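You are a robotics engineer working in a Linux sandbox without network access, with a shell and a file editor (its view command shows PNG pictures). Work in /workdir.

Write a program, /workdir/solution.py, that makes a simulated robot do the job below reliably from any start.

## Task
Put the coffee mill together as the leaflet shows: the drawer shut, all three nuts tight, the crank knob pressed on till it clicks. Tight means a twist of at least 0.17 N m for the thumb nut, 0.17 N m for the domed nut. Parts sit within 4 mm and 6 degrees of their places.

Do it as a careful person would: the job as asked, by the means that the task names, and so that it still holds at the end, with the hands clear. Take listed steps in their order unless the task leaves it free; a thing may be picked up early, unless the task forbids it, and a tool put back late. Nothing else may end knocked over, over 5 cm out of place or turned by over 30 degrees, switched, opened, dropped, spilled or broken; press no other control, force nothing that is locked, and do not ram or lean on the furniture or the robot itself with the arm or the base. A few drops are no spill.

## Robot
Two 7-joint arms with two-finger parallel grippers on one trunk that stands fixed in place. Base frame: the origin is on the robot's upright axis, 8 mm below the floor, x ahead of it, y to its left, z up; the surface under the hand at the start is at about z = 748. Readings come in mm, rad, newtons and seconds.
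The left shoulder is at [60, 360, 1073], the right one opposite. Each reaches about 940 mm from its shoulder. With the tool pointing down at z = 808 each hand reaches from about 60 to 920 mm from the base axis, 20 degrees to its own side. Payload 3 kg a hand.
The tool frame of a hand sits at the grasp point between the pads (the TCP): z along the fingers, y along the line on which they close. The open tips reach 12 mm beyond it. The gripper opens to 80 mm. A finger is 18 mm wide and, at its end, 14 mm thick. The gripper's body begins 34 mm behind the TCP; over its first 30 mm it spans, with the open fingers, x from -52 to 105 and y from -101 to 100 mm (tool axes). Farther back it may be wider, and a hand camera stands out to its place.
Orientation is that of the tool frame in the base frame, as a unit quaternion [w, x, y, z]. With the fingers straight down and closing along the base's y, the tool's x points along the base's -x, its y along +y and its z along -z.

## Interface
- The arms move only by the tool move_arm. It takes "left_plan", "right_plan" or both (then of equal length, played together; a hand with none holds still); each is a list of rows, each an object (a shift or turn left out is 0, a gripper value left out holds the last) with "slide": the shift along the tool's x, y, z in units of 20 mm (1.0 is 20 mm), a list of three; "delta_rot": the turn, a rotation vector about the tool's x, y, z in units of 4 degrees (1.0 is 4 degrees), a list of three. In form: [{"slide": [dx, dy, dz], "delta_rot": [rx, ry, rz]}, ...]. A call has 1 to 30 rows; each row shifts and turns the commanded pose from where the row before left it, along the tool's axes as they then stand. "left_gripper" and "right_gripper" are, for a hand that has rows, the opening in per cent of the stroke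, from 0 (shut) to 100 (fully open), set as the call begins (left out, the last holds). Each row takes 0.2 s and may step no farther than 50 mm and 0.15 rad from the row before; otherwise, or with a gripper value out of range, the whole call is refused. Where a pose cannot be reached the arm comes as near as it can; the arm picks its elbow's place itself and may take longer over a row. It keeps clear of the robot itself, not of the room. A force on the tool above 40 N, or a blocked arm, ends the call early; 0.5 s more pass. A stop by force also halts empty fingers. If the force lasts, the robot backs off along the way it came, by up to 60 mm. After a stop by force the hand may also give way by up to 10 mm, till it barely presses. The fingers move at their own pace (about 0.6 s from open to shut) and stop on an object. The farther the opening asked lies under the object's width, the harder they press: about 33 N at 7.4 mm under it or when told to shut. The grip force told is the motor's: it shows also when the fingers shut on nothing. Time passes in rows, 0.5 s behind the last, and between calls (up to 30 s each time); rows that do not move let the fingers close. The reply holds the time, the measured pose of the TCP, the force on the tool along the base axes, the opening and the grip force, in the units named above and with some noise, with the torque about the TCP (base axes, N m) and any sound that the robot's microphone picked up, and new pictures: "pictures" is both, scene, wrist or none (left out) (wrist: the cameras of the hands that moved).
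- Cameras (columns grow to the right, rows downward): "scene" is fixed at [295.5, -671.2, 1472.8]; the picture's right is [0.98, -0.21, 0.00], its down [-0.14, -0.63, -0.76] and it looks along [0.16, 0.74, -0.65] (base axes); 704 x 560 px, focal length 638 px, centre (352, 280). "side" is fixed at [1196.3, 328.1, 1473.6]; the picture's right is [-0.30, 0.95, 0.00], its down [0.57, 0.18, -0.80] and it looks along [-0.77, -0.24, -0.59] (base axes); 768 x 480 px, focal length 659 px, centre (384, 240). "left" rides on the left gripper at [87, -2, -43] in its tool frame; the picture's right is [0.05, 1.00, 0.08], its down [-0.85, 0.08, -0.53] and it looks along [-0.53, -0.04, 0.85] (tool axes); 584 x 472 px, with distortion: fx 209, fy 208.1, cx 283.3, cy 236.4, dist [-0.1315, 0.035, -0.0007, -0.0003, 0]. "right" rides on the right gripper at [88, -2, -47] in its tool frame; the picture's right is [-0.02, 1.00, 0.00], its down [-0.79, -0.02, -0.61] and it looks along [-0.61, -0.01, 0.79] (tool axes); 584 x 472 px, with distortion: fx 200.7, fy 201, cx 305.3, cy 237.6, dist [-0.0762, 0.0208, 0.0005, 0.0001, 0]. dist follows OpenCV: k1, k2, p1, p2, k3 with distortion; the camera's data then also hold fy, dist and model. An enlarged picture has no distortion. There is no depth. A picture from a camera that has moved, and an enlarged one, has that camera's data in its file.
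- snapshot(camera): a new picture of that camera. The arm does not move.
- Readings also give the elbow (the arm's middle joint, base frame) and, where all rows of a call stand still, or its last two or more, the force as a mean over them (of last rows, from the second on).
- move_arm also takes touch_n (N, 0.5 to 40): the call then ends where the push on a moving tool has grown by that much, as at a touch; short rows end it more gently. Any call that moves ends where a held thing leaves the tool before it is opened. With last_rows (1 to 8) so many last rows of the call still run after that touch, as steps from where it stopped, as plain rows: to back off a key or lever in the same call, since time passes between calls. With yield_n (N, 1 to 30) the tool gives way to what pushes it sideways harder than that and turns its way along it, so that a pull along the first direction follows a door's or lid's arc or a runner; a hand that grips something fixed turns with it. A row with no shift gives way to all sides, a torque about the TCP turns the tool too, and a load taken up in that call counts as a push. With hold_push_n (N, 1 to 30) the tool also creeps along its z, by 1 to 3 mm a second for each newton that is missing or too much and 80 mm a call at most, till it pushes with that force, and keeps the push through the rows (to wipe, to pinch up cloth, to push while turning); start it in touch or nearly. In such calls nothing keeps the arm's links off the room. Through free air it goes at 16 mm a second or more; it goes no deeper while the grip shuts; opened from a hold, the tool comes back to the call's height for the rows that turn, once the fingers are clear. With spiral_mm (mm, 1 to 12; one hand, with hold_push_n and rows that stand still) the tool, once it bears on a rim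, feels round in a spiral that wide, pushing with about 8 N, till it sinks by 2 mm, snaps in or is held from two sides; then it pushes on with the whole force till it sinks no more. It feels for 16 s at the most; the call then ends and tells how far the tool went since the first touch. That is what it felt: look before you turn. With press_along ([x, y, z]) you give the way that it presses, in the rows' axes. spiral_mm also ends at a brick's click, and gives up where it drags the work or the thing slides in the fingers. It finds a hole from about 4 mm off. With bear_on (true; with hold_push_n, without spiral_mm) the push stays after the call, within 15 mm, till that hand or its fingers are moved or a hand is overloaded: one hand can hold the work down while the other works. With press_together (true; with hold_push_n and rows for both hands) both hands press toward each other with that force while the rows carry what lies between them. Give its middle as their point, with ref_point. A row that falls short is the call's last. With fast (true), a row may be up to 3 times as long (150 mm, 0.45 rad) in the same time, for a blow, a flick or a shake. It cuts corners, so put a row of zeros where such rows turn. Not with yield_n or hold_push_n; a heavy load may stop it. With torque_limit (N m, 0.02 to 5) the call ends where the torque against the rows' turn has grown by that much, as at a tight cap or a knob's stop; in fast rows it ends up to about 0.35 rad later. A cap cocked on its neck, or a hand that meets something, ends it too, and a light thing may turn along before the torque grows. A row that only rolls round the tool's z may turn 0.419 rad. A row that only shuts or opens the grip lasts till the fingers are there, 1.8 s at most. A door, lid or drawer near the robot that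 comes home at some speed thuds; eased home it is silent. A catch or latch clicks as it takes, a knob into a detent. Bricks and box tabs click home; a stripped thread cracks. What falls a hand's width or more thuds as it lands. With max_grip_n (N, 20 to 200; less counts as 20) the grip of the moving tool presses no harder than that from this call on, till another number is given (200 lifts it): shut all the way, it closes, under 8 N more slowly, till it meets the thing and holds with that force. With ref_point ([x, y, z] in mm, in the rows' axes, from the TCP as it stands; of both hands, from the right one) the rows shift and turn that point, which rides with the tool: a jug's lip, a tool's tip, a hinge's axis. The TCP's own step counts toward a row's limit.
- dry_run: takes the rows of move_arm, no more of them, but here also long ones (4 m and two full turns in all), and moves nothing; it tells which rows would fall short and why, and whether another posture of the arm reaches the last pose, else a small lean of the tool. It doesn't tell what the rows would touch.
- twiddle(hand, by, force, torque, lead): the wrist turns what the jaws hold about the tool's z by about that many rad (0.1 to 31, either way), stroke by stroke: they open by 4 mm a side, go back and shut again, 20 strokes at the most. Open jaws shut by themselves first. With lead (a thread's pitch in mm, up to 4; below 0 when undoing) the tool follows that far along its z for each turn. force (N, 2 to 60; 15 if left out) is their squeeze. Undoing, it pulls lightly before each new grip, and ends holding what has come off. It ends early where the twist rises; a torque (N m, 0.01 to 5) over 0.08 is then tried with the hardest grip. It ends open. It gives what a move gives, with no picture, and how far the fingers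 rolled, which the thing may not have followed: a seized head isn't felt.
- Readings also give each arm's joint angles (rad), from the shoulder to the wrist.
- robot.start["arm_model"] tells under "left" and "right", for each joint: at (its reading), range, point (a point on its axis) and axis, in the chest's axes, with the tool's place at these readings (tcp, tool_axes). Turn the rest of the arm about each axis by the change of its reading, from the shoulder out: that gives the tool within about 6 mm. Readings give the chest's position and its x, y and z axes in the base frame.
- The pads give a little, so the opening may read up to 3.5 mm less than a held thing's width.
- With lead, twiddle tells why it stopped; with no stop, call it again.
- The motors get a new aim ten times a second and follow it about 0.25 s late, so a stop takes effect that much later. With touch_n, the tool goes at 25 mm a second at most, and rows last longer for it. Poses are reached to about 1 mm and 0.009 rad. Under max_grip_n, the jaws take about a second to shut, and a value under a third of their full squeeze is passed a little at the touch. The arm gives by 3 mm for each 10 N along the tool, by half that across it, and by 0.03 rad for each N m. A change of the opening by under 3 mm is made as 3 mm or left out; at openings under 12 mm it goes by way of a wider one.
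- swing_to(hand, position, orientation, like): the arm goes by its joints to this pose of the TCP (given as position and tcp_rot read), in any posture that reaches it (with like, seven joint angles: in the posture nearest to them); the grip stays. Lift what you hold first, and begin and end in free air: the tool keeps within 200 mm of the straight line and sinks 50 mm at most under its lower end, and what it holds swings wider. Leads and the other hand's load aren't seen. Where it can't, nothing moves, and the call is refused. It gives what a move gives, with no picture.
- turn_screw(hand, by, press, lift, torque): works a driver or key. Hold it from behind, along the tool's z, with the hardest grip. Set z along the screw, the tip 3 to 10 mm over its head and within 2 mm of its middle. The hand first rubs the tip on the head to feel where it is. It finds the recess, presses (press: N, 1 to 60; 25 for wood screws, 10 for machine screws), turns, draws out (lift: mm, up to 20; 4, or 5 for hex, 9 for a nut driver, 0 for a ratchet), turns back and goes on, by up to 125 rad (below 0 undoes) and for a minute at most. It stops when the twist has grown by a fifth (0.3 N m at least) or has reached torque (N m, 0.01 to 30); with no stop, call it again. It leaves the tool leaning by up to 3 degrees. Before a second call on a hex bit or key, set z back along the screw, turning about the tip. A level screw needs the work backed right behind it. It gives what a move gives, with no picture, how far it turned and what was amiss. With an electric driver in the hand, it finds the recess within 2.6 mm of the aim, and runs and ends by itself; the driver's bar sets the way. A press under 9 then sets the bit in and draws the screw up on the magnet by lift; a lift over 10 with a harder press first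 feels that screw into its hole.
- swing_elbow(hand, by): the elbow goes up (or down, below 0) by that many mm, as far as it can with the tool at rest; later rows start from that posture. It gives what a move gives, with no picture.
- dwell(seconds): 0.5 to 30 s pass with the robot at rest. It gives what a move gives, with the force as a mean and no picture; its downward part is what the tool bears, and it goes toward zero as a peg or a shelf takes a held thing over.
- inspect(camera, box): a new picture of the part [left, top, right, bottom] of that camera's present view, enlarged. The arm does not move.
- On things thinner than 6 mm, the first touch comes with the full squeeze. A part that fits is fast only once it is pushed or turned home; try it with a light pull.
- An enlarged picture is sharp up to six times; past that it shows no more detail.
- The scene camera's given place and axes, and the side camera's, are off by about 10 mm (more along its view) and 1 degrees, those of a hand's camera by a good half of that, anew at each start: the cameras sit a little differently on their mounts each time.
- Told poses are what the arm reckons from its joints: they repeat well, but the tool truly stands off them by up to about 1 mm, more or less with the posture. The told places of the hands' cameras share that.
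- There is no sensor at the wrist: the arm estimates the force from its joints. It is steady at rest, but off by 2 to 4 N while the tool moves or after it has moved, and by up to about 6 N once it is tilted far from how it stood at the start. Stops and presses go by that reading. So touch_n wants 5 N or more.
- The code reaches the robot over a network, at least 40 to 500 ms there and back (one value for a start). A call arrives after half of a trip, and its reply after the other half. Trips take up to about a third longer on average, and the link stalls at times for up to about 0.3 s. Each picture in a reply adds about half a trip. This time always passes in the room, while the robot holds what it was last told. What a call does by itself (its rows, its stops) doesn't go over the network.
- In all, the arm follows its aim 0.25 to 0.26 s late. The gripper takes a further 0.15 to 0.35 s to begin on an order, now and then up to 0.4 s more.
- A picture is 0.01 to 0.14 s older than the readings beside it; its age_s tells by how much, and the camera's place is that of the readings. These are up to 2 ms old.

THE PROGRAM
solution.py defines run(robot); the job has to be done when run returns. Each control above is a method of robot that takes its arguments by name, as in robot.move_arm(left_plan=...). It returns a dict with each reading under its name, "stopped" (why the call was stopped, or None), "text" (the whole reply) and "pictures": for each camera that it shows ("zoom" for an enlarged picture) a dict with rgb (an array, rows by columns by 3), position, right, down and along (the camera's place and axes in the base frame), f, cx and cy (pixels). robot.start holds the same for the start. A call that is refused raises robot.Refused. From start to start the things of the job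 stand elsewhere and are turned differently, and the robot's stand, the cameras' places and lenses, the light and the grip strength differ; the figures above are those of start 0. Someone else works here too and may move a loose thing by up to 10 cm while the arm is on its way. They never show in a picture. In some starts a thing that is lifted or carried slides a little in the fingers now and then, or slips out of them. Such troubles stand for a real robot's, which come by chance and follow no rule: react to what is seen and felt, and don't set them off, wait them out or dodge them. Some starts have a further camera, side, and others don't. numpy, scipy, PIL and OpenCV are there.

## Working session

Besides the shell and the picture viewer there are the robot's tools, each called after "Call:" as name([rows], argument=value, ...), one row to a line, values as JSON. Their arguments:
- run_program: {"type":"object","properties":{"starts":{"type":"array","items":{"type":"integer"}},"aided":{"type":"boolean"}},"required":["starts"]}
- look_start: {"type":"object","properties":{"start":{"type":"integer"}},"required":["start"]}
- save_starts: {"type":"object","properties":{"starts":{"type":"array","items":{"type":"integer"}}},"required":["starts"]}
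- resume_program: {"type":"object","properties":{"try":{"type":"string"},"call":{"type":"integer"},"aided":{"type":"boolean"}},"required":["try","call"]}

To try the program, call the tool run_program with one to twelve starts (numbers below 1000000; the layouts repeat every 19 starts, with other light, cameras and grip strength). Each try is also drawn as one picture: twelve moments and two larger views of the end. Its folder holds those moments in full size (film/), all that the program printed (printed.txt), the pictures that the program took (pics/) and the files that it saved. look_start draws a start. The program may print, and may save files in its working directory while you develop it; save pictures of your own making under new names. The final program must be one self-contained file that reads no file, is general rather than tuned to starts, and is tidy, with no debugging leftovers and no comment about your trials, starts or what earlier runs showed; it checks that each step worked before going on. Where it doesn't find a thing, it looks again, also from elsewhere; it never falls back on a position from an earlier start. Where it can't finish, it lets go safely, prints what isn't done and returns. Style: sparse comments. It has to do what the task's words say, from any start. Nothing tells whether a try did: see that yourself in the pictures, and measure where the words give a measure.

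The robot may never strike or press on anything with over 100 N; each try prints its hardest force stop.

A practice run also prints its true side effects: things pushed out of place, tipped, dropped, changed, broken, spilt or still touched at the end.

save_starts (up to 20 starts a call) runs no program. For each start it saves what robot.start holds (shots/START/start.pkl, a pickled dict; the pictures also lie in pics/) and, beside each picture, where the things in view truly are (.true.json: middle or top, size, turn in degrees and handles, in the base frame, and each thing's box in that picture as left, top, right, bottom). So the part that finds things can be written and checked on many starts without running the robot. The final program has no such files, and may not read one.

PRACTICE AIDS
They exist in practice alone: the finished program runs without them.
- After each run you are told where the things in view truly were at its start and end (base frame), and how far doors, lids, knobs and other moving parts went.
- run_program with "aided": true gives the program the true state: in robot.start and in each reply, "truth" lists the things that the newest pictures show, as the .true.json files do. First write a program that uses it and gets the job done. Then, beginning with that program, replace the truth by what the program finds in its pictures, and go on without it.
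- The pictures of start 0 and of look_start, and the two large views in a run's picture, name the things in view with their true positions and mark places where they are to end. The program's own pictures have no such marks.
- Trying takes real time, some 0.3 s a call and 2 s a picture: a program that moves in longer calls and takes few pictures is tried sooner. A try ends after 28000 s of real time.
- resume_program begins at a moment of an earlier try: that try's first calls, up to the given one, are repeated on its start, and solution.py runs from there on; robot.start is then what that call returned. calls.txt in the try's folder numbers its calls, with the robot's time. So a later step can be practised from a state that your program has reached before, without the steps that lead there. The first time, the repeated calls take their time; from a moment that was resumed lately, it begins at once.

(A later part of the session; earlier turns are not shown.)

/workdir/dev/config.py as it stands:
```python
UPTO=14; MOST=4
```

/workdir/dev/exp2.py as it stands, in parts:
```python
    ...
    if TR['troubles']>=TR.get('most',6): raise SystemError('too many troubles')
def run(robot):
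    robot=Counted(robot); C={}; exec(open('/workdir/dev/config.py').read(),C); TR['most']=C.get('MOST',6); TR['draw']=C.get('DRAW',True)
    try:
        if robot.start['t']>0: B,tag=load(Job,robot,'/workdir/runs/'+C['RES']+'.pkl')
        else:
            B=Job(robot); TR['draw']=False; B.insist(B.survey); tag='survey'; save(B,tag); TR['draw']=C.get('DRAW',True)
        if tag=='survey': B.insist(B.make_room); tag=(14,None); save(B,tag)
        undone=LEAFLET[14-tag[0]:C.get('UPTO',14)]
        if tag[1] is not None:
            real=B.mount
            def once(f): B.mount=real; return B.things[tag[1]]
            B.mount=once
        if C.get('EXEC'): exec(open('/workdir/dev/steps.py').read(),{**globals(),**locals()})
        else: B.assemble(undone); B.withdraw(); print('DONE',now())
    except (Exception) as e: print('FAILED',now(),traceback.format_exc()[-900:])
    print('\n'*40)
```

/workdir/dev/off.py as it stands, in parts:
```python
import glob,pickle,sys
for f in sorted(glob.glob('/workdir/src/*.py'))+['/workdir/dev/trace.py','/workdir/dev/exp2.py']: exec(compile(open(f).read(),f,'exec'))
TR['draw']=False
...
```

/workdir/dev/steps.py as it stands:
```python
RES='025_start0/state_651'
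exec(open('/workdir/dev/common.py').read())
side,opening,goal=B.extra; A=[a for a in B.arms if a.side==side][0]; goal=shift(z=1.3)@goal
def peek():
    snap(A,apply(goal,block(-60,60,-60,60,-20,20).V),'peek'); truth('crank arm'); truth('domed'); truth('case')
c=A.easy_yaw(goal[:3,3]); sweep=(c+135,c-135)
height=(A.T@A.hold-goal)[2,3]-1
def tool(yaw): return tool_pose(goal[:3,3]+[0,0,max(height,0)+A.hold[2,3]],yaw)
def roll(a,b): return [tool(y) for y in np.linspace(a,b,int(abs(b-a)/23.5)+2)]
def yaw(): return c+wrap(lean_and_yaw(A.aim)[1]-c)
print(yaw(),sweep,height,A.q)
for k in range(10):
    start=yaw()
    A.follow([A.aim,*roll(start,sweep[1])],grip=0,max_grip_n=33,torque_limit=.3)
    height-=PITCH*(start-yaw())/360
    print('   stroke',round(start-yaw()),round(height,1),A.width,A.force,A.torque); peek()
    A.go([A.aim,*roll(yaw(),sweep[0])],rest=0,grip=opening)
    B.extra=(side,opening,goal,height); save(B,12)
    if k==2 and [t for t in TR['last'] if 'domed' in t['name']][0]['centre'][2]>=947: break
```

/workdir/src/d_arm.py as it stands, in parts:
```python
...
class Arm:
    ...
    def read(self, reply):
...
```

Call:
run_program(starts=[0,2,8,16], aided=true)

```text
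start 0: the program ran to its end; ended at 311 s after 164 calls; force stops 0; side effects: wj mill drawer is still touched; picture: runs/027_start0/film.png
truly, at the start (base frame, mm): mill case middle [518.0, 129.0, 829.0], turned -87.0 degrees; grounds drawer middle [349.0, 480.0, 771.0], turned 56.0 degrees; burr ring middle [494.0, 494.0, 764.0], turned -21.0 degrees; burr spindle middle [474.0, 357.0, 818.0], turned 75.0 degrees; bean hopper middle [331.0, 234.0, 771.0], turned -78.0 degrees; bridge bar middle [586.0, -109.0, 765.0], turned -116.0 degrees; half lid middle [371.0, -138.0, 760.0], turned -104.0 degrees; half lid middle [730.0, -178.0, 760.0], turned -74.0 degrees; spacer sleeve middle [336.0, -11.0, 754.0], turned 142.0 degrees; setting ring middle [647.0, 134.0, 752.0], turned -1.0 degrees; crank arm middle [301.0, 41.0, 760.0], turned -98.0 degrees; thumb nut middle [667.0, 73.0, 754.0], turned 68.0 degrees; thumb nut middle [616.0, -193.0, 754.0], turned 39.0 degrees; domed nut middle [665.0, -218.0, 757.0], turned 74.0 degrees; crank knob middle [476.0, -273.0, 762.0], turned -137.0 degrees; parts rest middle [563.0, -98.0, 754.0], turned -116.0 degrees
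truly, at the end (base frame, mm): mill case middle [518.0, 129.0, 829.0], turned -87.0 degrees; grounds drawer middle [387.0, 125.0, 821.0], turned -88.0 degrees; burr ring middle [494.0, 494.0, 764.0], turned -21.0 degrees; burr spindle middle [474.0, 357.0, 818.0], turned 75.0 degrees; bean hopper middle [331.0, 234.0, 771.0], turned -78.0 degrees; bridge bar middle [586.0, -109.0, 765.0], turned -116.0 degrees; half lid middle [371.0, -138.0, 760.0], turned -104.0 degrees; half lid middle [730.0, -178.0, 760.0], turned -74.0 degrees; spacer sleeve middle [336.0, -11.0, 754.0], turned 142.0 degrees; setting ring middle [647.0, 134.0, 752.0], turned -1.0 degrees; crank arm middle [446.0, -80.0, 760.0], turned -120.0 degrees; thumb nut middle [667.0, 73.0, 754.0], turned 68.0 degrees; thumb nut middle [616.0, -193.0, 754.0], turned 39.0 degrees; domed nut middle [665.0, -218.0, 757.0], turned 74.0 degrees; crank knob middle [476.0, -273.0, 762.0], turned -137.0 degrees; spindle holder middle [489.0, 286.0, 759.0], turned -61.0 degrees
= saved 88 (14, None) t=159 n=88
carry drawer to [606.34 455.77 748.62] yaw 150.0 tilt 0.0
take drawer left 1.3 lean 0 open 14 t=159 n=88
    else [378.16 459.23 747.53] yaw 56.4 tilt 1.6 0.64
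  see drawer [378.89 460.02 748.52] yaw 56.2 tilt 0.0 0.58 0.0
    else [378.62 460.03 747.39] yaw 55.9 tilt 0.8 0.58
  see drawer [378.01 459.43 748.53] yaw 56.8 tilt 0.0 0.59 0.0
  width 17.7 18.0 32.7 z -0.0
  inhand [-0.62 -0.79 -0.6 ] yaw -0.7 tilt 0.4 0.5 17.7 vs grip [-0.26 -0.57  0.15] yaw 0.9 tilt 0.8
  set down [-0.36  0.98 -0.35] yaw -0.4 tilt 0.6
take drawer left 1.6 lean 0 open 14 t=198 n=106
    else [604.69 454.23 746.92] yaw 149.9 tilt 0.7 0.61
  see drawer [605.73 455.5  748.61] yaw 149.9 tilt 0.0 0.58 0.0
    else [604.59 455.2  748.54] yaw 148.8 tilt 0.3 0.59
  see drawer [604.69 455.13 748.61] yaw 148.8 tilt 0.0 0.59 0.0
  width 17.7 18.0 33.1 z -0.3
  mill [0. 0. 0.] yaw -0.0 tilt 0.0 0.0
the mill is not where it was; trying again
!! TROUBLE t=227 n=119 mount>line_up>sight_mill
  mill [-0.47 -0.07  0.11] yaw -0.2 tilt 0.0 0.73
  mill [0. 0. 0.] yaw 0.0 tilt 0.0 0.0
the mill is not where it was; trying again
!! TROUBLE t=254 n=134 mount>line_up>sight_mill
  mill [0.09 0.01 0.02] yaw 0.1 tilt 0.0 0.73
  mill [0. 0. 0.] yaw 0.0 tilt 0.0 0.0
the mill is not where it was; trying again
!! TROUBLE t=282 n=149 mount>line_up>sight_mill
  mill [ 0.01 -0.02  0.04] yaw -0.1 tilt 0.0 0.73
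  mill [0. 0. 0.] yaw 0.0 tilt 0.0 0.0
the mill is not where it was; trying again
!! TROUBLE t=310 n=164 mount>line_up>sight_mill
FAILED t=310 n=164 line_up
    self.sight_mill(views, 4)
    ~~~~~~~~~~~~~~~^^^^^^^^^^
  File "solution.py", line 1354, in sight_mill
    raise Trouble('the mill is not where it was', self.case)
<run_path>.Trouble: the mill is not where it was

During handling of the above exception, another exception occurred:

Traceback (most recent call last):
  File "solution.py", line 2156, in run
    else: B.assemble(undone); B.withdraw(); print('DONE',now())
          ~~~~~~~~~~^^^^^^^^
  File "solution.py", line 2050, in assemble
    thing = self.insist(self.mount, fitting)
  File "solution.py", line 2041, in insist
    on_trouble(self, trouble)  #DEV
    ~~~~~~~~~~^^^^^^^^^^^^^^^
  File "solution.py", line 2142, in on_trouble
    if TR['troubles']>=TR.get('most',6): raise SystemError('too many troubles')
                                         ^^^^^^^^^^^^^^^^^^^^^^^^^^^^^^^^^^^^^^
SystemError: too many troubles

start 2: the program ran to its end; ended at 261 s after 162 calls; force stops 0; side effects: none; picture: runs/027_start2/film.png
truly, at the start (base frame, mm): mill case middle [587.0, 279.0, 817.0], turned 17.0 degrees; grounds drawer middle [388.0, 633.0, 757.0], turned 137.0 degrees; burr ring middle [619.0, 422.0, 750.0], turned -173.0 degrees; burr spindle middle [583.0, 497.0, 806.0], turned 70.0 degrees; bean hopper middle [303.0, 387.0, 758.0], turned 23.0 degrees; bridge bar middle [615.0, -17.0, 751.0], turned -90.0 degrees; half lid middle [350.0, -90.0, 746.0], turned 45.0 degrees; half lid middle [422.0, 60.0, 746.0], turned -24.0 degrees; spacer sleeve middle [321.0, 90.0, 740.0], turned 125.0 degrees; setting ring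 middle [373.0, 276.0, 737.0], turned -105.0 degrees; crank arm middle [606.0, -191.0, 746.0], turned -116.0 degrees; thumb nut middle [439.0, 199.0, 740.0], turned -102.0 degrees; thumb nut middle [324.0, -2.0, 740.0], turned -59.0 degrees; domed nut middle [363.0, 184.0, 743.0], turned 23.0 degrees; crank knob middle [617.0, 154.0, 748.0], turned -8.0 degrees; spindle holder middle [506.0, 453.0, 745.0], turned -30.0 degrees
truly, at the end (base frame, mm): mill case middle [597.0, 311.0, 817.0], turned -23.0 degrees; grounds drawer middle [557.0, 168.0, 757.0], turned -64.0 degrees; burr ring middle [619.0, 422.0, 750.0], turned -173.0 degrees; burr spindle middle [583.0, 497.0, 806.0], turned 70.0 degrees; bean hopper middle [303.0, 387.0, 758.0], turned 23.0 degrees; bridge bar middle [615.0, -17.0, 751.0], turned -90.0 degrees; half lid middle [350.0, -90.0, 746.0], turned 45.0 degrees; half lid middle [422.0, 60.0, 746.0], turned -24.0 degrees; spacer sleeve middle [321.0, 90.0, 740.0], turned 125.0 degrees; setting ring middle [373.0, 276.0, 737.0], turned -105.0 degrees; crank arm middle [606.0, -191.0, 746.0], turned -116.0 degrees; thumb nut middle [439.0, 199.0, 740.0], turned -102.0 degrees; thumb nut middle [324.0, -2.0, 740.0], turned -59.0 degrees; domed nut middle [363.0, 184.0, 743.0], turned 23.0 degrees; crank knob middle [477.0, -69.0, 748.0], turned -19.0 degrees; parts rest middle [597.0, -5.0, 740.0], turned -49.0 degrees
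176 n=106
    else [412.69 659.63 732.08] yaw 137.7 tilt 0.7 0.62
  see drawer [414.03 660.63 733.79] yaw 137.7 tilt 0.0 0.57 0.0
    else [413.52 660.9  733.88] yaw 136.8 tilt 0.3 0.63
  see drawer [413.51 660.73 733.78] yaw 136.8 tilt 0.0 0.63 0.0
  width 18.6 18.7 23.0 z -0.2
  mill [0.72 1.29 0.51] yaw 0.1 tilt 0.0 0.35
the mill is not where it was; trying again
!! TROUBLE t=202 n=119 mount>line_up>sight_mill
  mill [-1.71 -2.02 -0.02] yaw 2.2 tilt 0.0 0.7
  mill [ 0.69 -0.42  0.42] yaw 0.2 tilt 0.0 0.44
  inhand [-0.42  0.08 -3.64] yaw 0.6 tilt 0.3 0.5 19.5 vs grip [-0.03 -0.27  3.73] yaw -0.8 tilt 0.5
  mill [0.08 0.48 0.79] yaw 0.1 tilt 0.0 0.47
  inhand [-0.2   0.04  0.55] yaw 0.4 tilt 0.9 0.45 19.4 vs grip [ 0.34 -0.24  3.55] yaw -1.1 tilt 0.5
   > 238.3 left stopped in row 8 (left hand): the held thing left the tool; the commanded pose is now the measured one
  mill [-2.14 20.22  0.  ] yaw 3.4 tilt 0.0 0.49
  drawer in -16.7 [-0.7 -1.   1.5]
  inhand [-0.15  0.03 -0.24] yaw 0.6 tilt 0.5 0.36 0.0 vs grip [ 0.06 -0.31  3.57] yaw -1.7 tilt 0.3
the drawer has slipped; trying again
!! TROUBLE t=242 n=147 mount>slide_in>check_hold
 find drawer [([523.0, 153.0], 0.63), ([609.0, 195.0], 0.59), ([524.0, 151.0], 0.57)]
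    else [523.94 152.58 781.37] yaw 116.1 tilt 176.4 0.59
  see drawer [523.69 151.5  781.68] yaw 117.0 tilt 180.0 0.51 0.0
found no way to take the drawer; trying again
!! TROUBLE t=256 n=159 mount>fetch>detour
found no way to take the drawer; trying again
!! TROUBLE t=261 n=162 mount>fetch>detour
FAILED t=261 n=162 ks, places))
                       ~~~~~~~~~~~^^^^^^^^^^^^^^^^^^^^^^
  File "solution.py", line 1542, in detour
    raise Trouble(f'found no way to take the {thing.kind}')
<run_path>.Trouble: found no way to take the drawer

During handling of the above exception, another exception occurred:

Traceback (most recent call last):
  File "solution.py", line 2156, in run
    else: B.assemble(undone); B.withdraw(); print('DONE',now())
          ~~~~~~~~~~^^^^^^^^
  File "solution.py", line 2050, in assemble
    thing = self.insist(self.mount, fitting)
  File "solution.py", line 2041, in insist
    on_trouble(self, trouble)  #DEV
    ~~~~~~~~~~^^^^^^^^^^^^^^^
  File "solution.py", line 2142, in on_trouble
    if TR['troubles']>=TR.get('most',6): raise SystemError('too many troubles')
                                         ^^^^^^^^^^^^^^^^^^^^^^^^^^^^^^^^^^^^^^
SystemError: too many troubles

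start 8: the program ran to its end; ended at 275 s after 148 calls; force stops 0; side effects: wj mill drawer is still touched; picture: runs/027_start8/film.png
truly, at the start (base frame, mm): mill case middle [712.0, 65.0, 814.0], turned 97.0 degrees; grounds drawer middle [416.0, 50.0, 756.0], turned 7.0 degrees; burr ring middle [609.0, 284.0, 748.0], turned 140.0 degrees; burr spindle middle [388.0, 272.0, 803.0], turned 132.0 degrees; bean hopper middle [497.0, 243.0, 756.0], turned 43.0 degrees; bridge bar middle [728.0, -148.0, 750.0], turned -73.0 degrees; half lid middle [705.0, -371.0, 744.0], turned -11.0 degrees; half lid middle [892.0, -157.0, 744.0], turned -33.0 degrees; spacer sleeve middle [597.0, -222.0, 739.0], turned 23.0 degrees; setting ring middle [834.0, -345.0, 736.0], turned -91.0 degrees; crank arm middle [562.0, -394.0, 745.0], turned -155.0 degrees; thumb nut middle [590.0, -138.0, 739.0], turned 133.0 degrees; thumb nut middle [631.0, -42.0, 739.0], turned 71.0 degrees; domed nut middle [500.0, -347.0, 742.0], turned -131.0 degrees; crank knob middle [474.0, -195.0, 746.0], turned 175.0 degrees; spindle holder middle [646.0, 207.0, 744.0], turned -76.0 degrees
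truly, at the end (base frame, mm): mill case middle [574.0, 87.0, 814.0], turned -53.0 degrees; grounds drawer middle [469.0, 6.0, 814.0], turned -54.0 degrees; burr ring middle [609.0, 284.0, 748.0], turned 140.0 degrees; burr spindle middle [388.0, 272.0, 803.0], turned 132.0 degrees; bean hopper middle [497.0, 243.0, 756.0], turned 43.0 degrees; bridge bar middle [728.0, -148.0, 750.0], turned -73.0 degrees; half lid middle [705.0, -371.0, 744.0], turned -11.0 degrees; half lid middle [892.0, -157.0, 744.0], turned -33.0 degrees; spacer sleeve middle [597.0, -222.0, 739.0], turned 23.0 degrees; setting ring middle [834.0, -345.0, 736.0], turned -91.0 degrees; crank arm middle [562.0, -394.0, 745.0], turned -155.0 degrees; thumb nut middle [590.0, -138.0, 739.0], turned 133.0 degrees; thumb nut middle [631.0, -42.0, 739.0], turned 71.0 degrees; domed nut middle [500.0, -347.0, 742.0], turned -131.0 degrees; crank knob middle [474.0, -195.0, 746.0], turned 175.0 degrees; spindle holder middle [646.0, 207.0, 744.0], turned -76.0 degrees
 5.3 lean 0 open 14 t=124 n=70
   > 136.4 left left hand out of reach, approached as far as the arm can: row 1
  elbow left -111 -3 [-0.17 -0.78 -0.01  2.58 -0.01  1.34 -0.17] (np.float64(2.342496891445103), np.float64(0.3241130095170434))
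  see case [712.59  65.44 732.01] yaw 97.2 tilt 0.0 0.72 0.0
  see case [712.61  65.51 732.  ] yaw 97.1 tilt 0.0 0.74 0.0
  width 41.5 41.8 43.6 z 0.6
  set down [ 0.09  0.31 -0.31] yaw -0.1 tilt 0.1
  mill [-0.01  1.99 -0.16] yaw 0.5 tilt 0.0 0.71
== saved 91 (14, None) t=178 n=91
take drawer right 1.2 lean 0 open 14 t=178 n=91
    else [420.78  14.77 730.28] yaw 8.1 tilt 1.1 0.57
  see drawer [421.17  13.6  732.23] yaw 8.3 tilt 0.0 0.53 0.0
    else [421.    14.01 731.36] yaw 8.3 tilt 0.4 0.59
  see drawer [421.2   13.41 732.21] yaw 8.5 tilt 0.0 0.55 0.0
  width 17.7 18.2 44.0 z -0.6
  mill [ 0.14 -0.96 -0.09] yaw 0.0 tilt 0.0 0.2
the mill is not where it was; trying again
!! TROUBLE t=202 n=103 mount>line_up>sight_mill
  mill [ 1.97  2.94 -0.06] yaw -0.0 tilt 0.0 0.72
  mill [-0.   -0.01 -0.  ] yaw -0.0 tilt 0.0 0.0
the mill is not where it was; trying again
!! TROUBLE t=226 n=118 mount>line_up>sight_mill
  mill [-2.96  2.69 -0.11] yaw 0.1 tilt 0.0 0.72
  mill [-0.    0.56  0.06] yaw 0.1 tilt 0.0 0.22
the mill is not where it was; trying again
!! TROUBLE t=250 n=133 mount>line_up>sight_mill
  mill [ 2.62  2.78 -0.04] yaw -0.1 tilt 0.0 0.72
  mill [0.47 0.04 0.02] yaw -0.1 tilt 0.0 0.07
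the mill is not where it was; trying again
!! TROUBLE t=274 n=148 mount>line_up>sight_mill
FAILED t=274 n=148 line_up
    self.sight_mill(views, 4)
    ~~~~~~~~~~~~~~~^^^^^^^^^^
  File "solution.py", line 1354, in sight_mill
    raise Trouble('the mill is not where it was', self.case)
<run_path>.Trouble: the mill is not where it was

During handling of the above exception, another exception occurred:

Traceback (most recent call last):
  File "solution.py", line 2156, in run
    else: B.assemble(undone); B.withdraw(); print('DONE',now())
          ~~~~~~~~~~^^^^^^^^
  File "solution.py", line 2050, in assemble
    thing = self.insist(self.mount, fitting)
  File "solution.py", line 2041, in insist
    on_trouble(self, trouble)  #DEV
    ~~~~~~~~~~^^^^^^^^^^^^^^^
  File "solution.py", line 2142, in on_trouble
    if TR['troubles']>=TR.get('most',6): raise SystemError('too many troubles')
                                         ^^^^^^^^^^^^^^^^^^^^^^^^^^^^^^^^^^^^^^
SystemError: too many troubles

start 16: the program ran to its end; ended at 187 s after 96 calls; force stops 0; side effects: none; picture: runs/027_start16/film.png
truly, at the start (base frame, mm): mill case middle [620.0, 184.0, 817.0], turned -76.0 degrees; grounds drawer middle [474.0, 303.0, 758.0], turned -95.0 degrees; burr ring middle [684.0, 497.0, 751.0], turned 104.0 degrees; burr spindle middle [495.0, 168.0, 805.0], turned 82.0 degrees; bean hopper middle [549.0, 481.0, 759.0], turned 118.0 degrees; bridge bar middle [672.0, -37.0, 752.0], turned -50.0 degrees; half lid middle [512.0, -148.0, 747.0], turned -166.0 degrees; half lid middle [616.0, -210.0, 747.0], turned -12.0 degrees; spacer sleeve middle [618.0, 299.0, 741.0], turned 168.0 degrees; setting ring middle [788.0, -116.0, 739.0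], turned 152.0 degrees; crank arm middle [473.0, 21.0, 747.0], turned 96.0 degrees; thumb nut middle [522.0, 28.0, 741.0], turned -145.0 degrees; thumb nut middle [405.0, 191.0, 741.0], turned 177.0 degrees; domed nut middle [499.0, 79.0, 744.0], turned -121.0 degrees; crank knob middle [659.0, 76.0, 749.0], turned 12.0 degrees; parts rest middle [660.0, -42.0, 742.0], turned -55.0 degrees
truly, at the end (base frame, mm): mill case middle [620.0, 184.0, 817.0], turned -76.0 degrees; grounds drawer middle [474.0, 303.0, 758.0], turned -95.0 degrees; burr ring middle [684.0, 497.0, 751.0], turned 104.0 degrees; burr spindle middle [537.0, -165.0, 748.0], turned -176.0 degrees; bean hopper middle [549.0, 481.0, 759.0], turned 118.0 degrees; bridge bar middle [672.0, -37.0, 752.0], turned -50.0 degrees; half lid middle [509.0, -156.0, 747.0], turned 180.0 degrees; half lid middle [616.0, -210.0, 747.0], turned -12.0 degrees; spacer sleeve middle [618.0, 299.0, 741.0], turned 168.0 degrees; setting ring middle [788.0, -116.0, 739.0], turned 152.0 degrees; crank arm middle [473.0, 21.0, 747.0], turned 96.0 degrees; thumb nut middle [522.0, 28.0, 741.0], turned -145.0 degrees; thumb nut middle [405.0, 191.0, 741.0], turned 177.0 degrees; domed nut middle [499.0, 79.0, 744.0], turned -121.0 degrees; crank knob middle [659.0, 76.0, 749.0], turned 12.0 degrees; parts rest middle [660.0, -42.0, 742.0], turned -55.0 degrees
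 setting ring [([787.0, -118.0], 0.57)]
 find knob [([677.0, 78.0], 0.62), ([652.0, 98.0], 0.52), ([405.0, 188.0], 0.41)]
 find sleeve [([617.0, 297.0], 0.62)]
 find domed nut [([498.0, 77.0], 0.6), ([405.0, 193.0], 0.47), ([522.0, 25.0], 0.45)]
  see domed nut [499.03  77.07 733.92] yaw 1.0 tilt 0.0 0.67 -0.33
 find thumb nut [([521.0, 26.0], 0.63), ([404.0, 189.0], 0.59)]
 find thumb nut [([404.0, 189.0], 0.59)]
front 1.87 [ -88.32 -140.25  291.34]
== saved 70 survey t=113 n=70
site 12.9 [559.65 182.48 733.93] yaw -121.2 tilt 0.0 from [619.65 182.48 733.93] yaw -76.2 tilt 0.0
carry spindle to [540.   -56.   733.93] yaw -90.0 tilt 0.0
take spindle left 1.0 lean 0 open 14 t=113 n=70
  see spindle [494.72 166.57 733.91] yaw -96.5 tilt 0.0 0.68 0.0
  see spindle [494.94 166.5  733.92] yaw -101.1 tilt 0.0 0.67 0.0
  width 6.5 6.5 31.7 z 0.0
   > 156.0 left stopped in row 12 (left hand): the held thing left the tool; the commanded pose is now the measured one
the left arm stopped: stopped in row 12 (left hand): the held thing left the tool; the commanded pose is now the measured one; trying again
!! TROUBLE t=156 n=82 make_room>put_aside>carry>travel>fly>go
 find spindle [([540.0, -97.0], 0.63), ([533.0, -242.0], 0.45), ([553.0, -239.0], 0.43)]
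found no room to build the mill in; trying again
!! TROUBLE t=162 n=92 make_room>choose_site
found no room to build the mill in; trying again
!! TROUBLE t=176 n=94 make_room>choose_site
found no room to build the mill in; trying again
!! TROUBLE t=187 n=96 make_room>choose_site
FAILED t=187 n=96 s)
  File "solution.py", line 1657, in make_room
    self.site = site = self.choose_site()
                       ~~~~~~~~~~~~~~~~^^
  File "solution.py", line 1653, in choose_site
    raise Trouble('found no room to build the mill in')
<run_path>.Trouble: found no room to build the mill in

During handling of the above exception, another exception occurred:

Traceback (most recent call last):
  File "solution.py", line 2149, in run
    if tag=='survey': B.insist(B.make_room); tag=(14,None); save(B,tag)
                      ~~~~~~~~^^^^^^^^^^^^^
  File "solution.py", line 2041, in insist
    on_trouble(self, trouble)  #DEV
    ~~~~~~~~~~^^^^^^^^^^^^^^^
  File "solution.py", line 2142, in on_trouble
    if TR['troubles']>=TR.get('most',6): raise SystemError('too many troubles')
                                         ^^^^^^^^^^^^^^^^^^^^^^^^^^^^^^^^^^^^^^
SystemError: too many troubles
```

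```bash
cd /workdir && python3 - <<'EOF'
p='/workdir/dev/exp2.py'; s=open(p).read()
s=s.replace("def run(robot):\n","def run(robot):\n    global print\n    import builtins; LOG=open('log.txt','w'); print=lambda *a: builtins.print(*a,file=LOG,flush=True)\n").replace("    print('\\n'*40)\n","")
open(p,'w').write(s)
EOF
head -c 3800 runs/027_start2/printed.txt | cut -c1-170; sed -n '76,84p' runs/027_start16/calls.txt | cut -c1-260; ls runs/027_start2/fit | tr '\n' ' ' | tail -c 700
```

```text
   case? 0.65 0.4 [798.82 125.35]
   case? 0.63 0.32 [813.54 123.66]
   case? 0.81 0.67 [573.   285.27]
   case? 0.7 0.39 [582.59 282.88]
   case? 0.62 0.44 [759.14 427.27]
   case? 0.61 0.32 [750.96 423.26]
calib 4.037725476242574 [-5.6  -0.4   8.88 -0.16 -0.08 -0.09  0.   -0.15 -0.05  0.    0.  ] [-1.1   6.41  4.56 -0.18  0.32  0.04 -0.01  0.15  0.05  0.    0.  ] [0.69 0.71
calib 3.8399958949998334 [-5.6  -0.48  9.72 -0.11 -0.09 -0.09  0.08 -0.46 -0.5   0.35 -0.01] [-0.25  5.83  6.32 -0.11  0.15  0.19 -0.08  0.46  0.5   0.36  0.53] [0.68 0.7
leaflet 0.58 [817.31 291.28 880.3 ]
 find drawer [([413.0, 660.0], 0.59), ([342.0, 589.0], 0.47), ([412.0, 668.0], 0.44)]
 find hopper [([303.0, 387.0], 0.68)]
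 find bridge [([614.0, -18.0], 0.69), ([749.0, 160.0], 0.42), ([752.0, 140.0], 0.4)]
 find rest [([595.0, -3.0], 0.57)]
 find crank [([623.0, -153.0], 0.72), ([587.0, -230.0], 0.55)]
 find lid [([408.0, 30.0], 0.75), ([372.0, -112.0], 0.74)]
 find lid [([372.0, -112.0], 0.74), ([408.0, 30.0], 0.41)]
 find ring [([620.0, 421.0], 0.69), ([506.0, 447.0], 0.44), ([236.0, -74.0], 0.4)]
 find holder [([506.0, 453.0], 0.65), ([505.0, 446.0], 0.48), ([500.0, 452.0], 0.41)]
 find spindle [([583.0, 496.0], 0.68), ([324.0, -1.0], 0.37)]
 find setting ring [([373.0, 277.0], 0.66)]
 find knob [([637.0, 151.0], 0.72), ([635.0, 166.0], 0.54), ([626.0, 132.0], 0.52)]
 find sleeve [([321.0, 91.0], 0.65), ([363.0, 186.0], 0.44), ([435.0, 198.0], 0.38)]
 find domed nut [([363.0, 185.0], 0.54), ([439.0, 199.0], 0.5), ([323.0, -0.0], 0.49)]
    else [362.53 185.04 732.8 ] yaw 0.7 tilt 0.4 0.66
  see domed nut [362.65 184.49 733.9 ] yaw 0.2 tilt 0.0 0.64 -0.32
 find thumb nut [([323.0, -1.0], 0.67), ([439.0, 199.0], 0.64)]
 find thumb nut [([439.0, 199.0], 0.64)]
front 0.97 [  46.21 -199.17  290.19]
== saved 69 survey t=103 n=69
site 1.5 [586.86 278.86 733.87] yaw -28.7 tilt 0.0 from [586.86 278.86 733.87] yaw 16.3 tilt 0.0
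carry knob to [490.16 -85.61 744.5 ] yaw -150.0 tilt 78.9
take knob right 7.5 lean 19 open 14 t=103 n=69
    else [636.21 153.04 743.95] yaw -100.4 tilt 77.0 0.67
  see knob [636.62 152.5  744.34] yaw -101.1 tilt 78.9 0.64 0.0
  see knob [636.28 152.51 744.31] yaw -100.0 tilt 78.9 0.68 0.0
  width 41.2 40.8 22.4 z -0.4
  bias [-0.11 -0.4  -0.2 ] yaw -0.7 tilt 1.0
  inhand [-0.18 -0.12  0.23] yaw 0.9 tilt 0.4 0.71 41.2 vs grip [-0.04  0.1  -0.83] yaw 0.6 tilt 0.8
  set down [ 1.23 -0.81  1.  ] yaw 0.1 tilt 0.5
take case left 1.3 lean 0 open 14 t=142 n=88
  see case [587.07 279.04 733.87] yaw 16.5 tilt 0.0 0.72 0.0
  see case [586.69 278.85 733.87] yaw 16.5 tilt 0.0 0.74 0.0
  width 42.6 42.9 23.2 z 0.9
  set down [0.44 0.59 5.06] yaw 0.3 tilt 0.5
  mill [ 0.12  1.31 -0.05] yaw 0.9 tilt 0.0 0.73
== saved 106 (14, None) t=176 n=106
take drawer left 3.7 lean 0 open 14 t=176 n=106
    else [412.69 659.63 732.08] yaw 137.7 tilt 0.7 0.62
  see drawer [414.03 660.63 733.79] yaw 137.7 tilt 0.0 0.57 0.0
    else [413.52 660.9  733.88] yaw 136.8 tilt 0.3 0.63
  see drawer [413.51 660.73 733.78] yaw 136.8 tilt 0.0 0.63 0.0
  width 18.6 18.7 23.0 z -0.2
  mill [0.72 1.29 0.51] yaw 0.1 tilt 0.0 0.35
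the mill is not where it was; trying again
!! TROUBLE t=202 n=119 mount>line_up>sight_mill
  mill [-1.71 -2.02 -0.02] yaw 2.2 tilt 0.0 0.7
  mill [ 0.69 -0.42  0.42] yaw 0.2 tilt 0.0 0.44
  inhand [-0.42  0.08 -3.64] yaw 0.6 tilt 0.3 0.5 19.5 vs grip [-0.03 -0.27  3.73] yaw -0.8 tilt 0.5
  mill [0.08 0.48 0.79] yaw 0.1 tilt 0.0 0.47
  inhand [-0.2   0.04  0.55] yaw 0.4 tilt 0.9 0.45 19.4 vs grip [ 0.34 -0.24  3.55] yaw -1.1 tilt 0.5
   > 238.3 left stopped in row 8 (left hand): the held thing left the tool; the commanded pose is now the measured one
  mill [-2.14 
76 146.5 s move_arm
77 147.5 s move_arm
78 148.6 s move_arm
79 150.0 s move_arm
80 151.9 s move_arm
81 153.2 s move_arm
82 156.0 s move_arm
83 157.0 s move_arm
84 159.5 s move_arm
jpg 0119_26.jpg 0131_27.jpg 0134_28.jpg 0135_29.jpg 0135_30.jpg 0135_31.jpg 0135_32.jpg 0135_33.jpg 0135_34.jpg 0135_35.jpg 0135_36.jpg 0135_37.jpg 0135_38.jpg 0135_39.jpg 0138_40.jpg 0139_41.jpg 0139_42.jpg 0139_43.jpg 0139_44.jpg 0139_45.jpg 0139_46.jpg 0139_47.jpg 0139_48.jpg 0139_49.jpg 0139_50.jpg 0139_51.jpg 0144_52.jpg 0147_53.jpg 0147_54.jpg 0147_55.jpg 0147_56.jpg 0147_57.jpg 0147_58.jpg 0147_59.jpg 0147_60.jpg 0147_61.jpg 0147_62.jpg 0147_63.jpg 0157_64.jpg 0157_65.jpg 0157_66.jpg 0157_67.jpg 0157_68.jpg 0157_69.jpg 0157_70.jpg 0157_71.jpg 0157_72.jpg 0157_73.jpg 0157_74.jpg 0157_75.jpg 0157_76.jpg 0157_77.jpg 0157_78.jpg 0157_79.jpg 0159_80.jpg 0159_81.jpg 0159_82.jpg 0159_83.jpg 
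```

View /workdir/runs/027_start16/film.png

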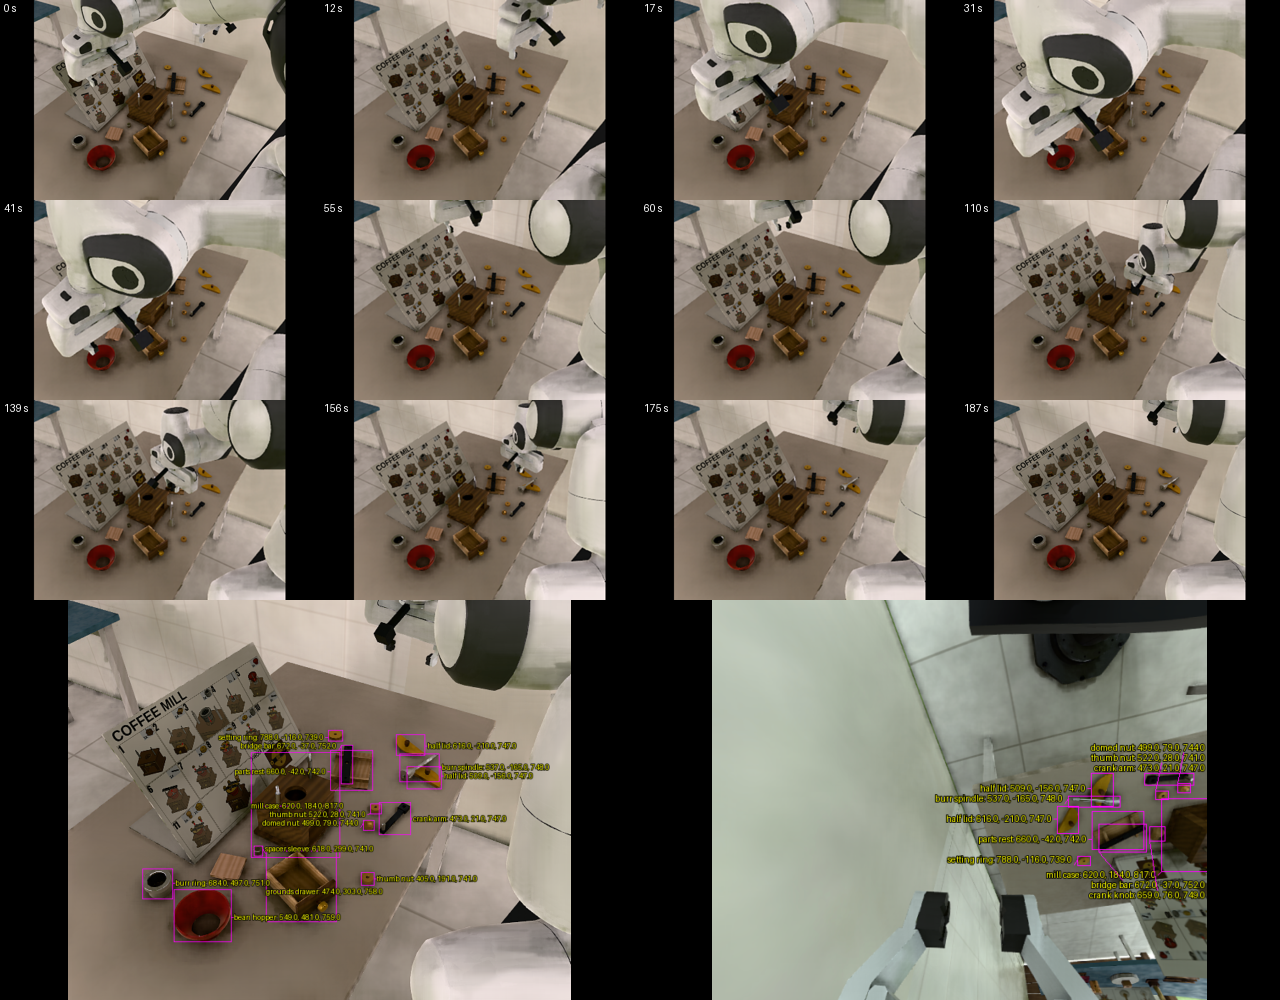

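```bash
cd /workdir && ls && wc -l src/*.py dev/*.py && cat build.py
```

```text
__pycache__
build.py
dev
lib0.py
pics
runs
shots
solution.py
src
start0
v
   159 src/a_geom.py
   291 src/b_vision.py
   149 src/c_parts.py
   270 src/d_arm.py
   193 src/e_bench.py
   311 src/e_survey.py
   196 src/f_hands.py
   100 src/g_site.py
   327 src/h_fit.py
    82 src/i_job.py
    45 dev/common.py
     1 dev/config.py
    55 dev/exp1.py
    54 dev/exp2.py
   197 dev/f_hands_old.py
    17 dev/lay.py
    16 dev/layouts.py
    12 dev/mont.py
    68 dev/off.py
    58 dev/shape.py
    56 dev/shape2.py
    19 dev/steps.py
    40 dev/steps_a.py
     5 dev/steps_b.py
     4 dev/t.py
    10 dev/t2.py
    10 dev/t_cal.py
    16 dev/t_find.py
    21 dev/t_plan.py
    27 dev/trace.py
    18 dev/tri.py
  2827 total
import glob,sys
final='final' in sys.argv
files=sorted(glob.glob('/workdir/src/*.py'))+[a for a in sys.argv[1:] if a.endswith('.py')]
s=''.join(open(f).read() for f in files)
if final: s=''.join(l for l in s.splitlines(True) if '#DEV' not in l)
open('/workdir/solution.py','w').write(s); compile(s,'solution.py','exec'); print(len(s.splitlines()),'lines')
```

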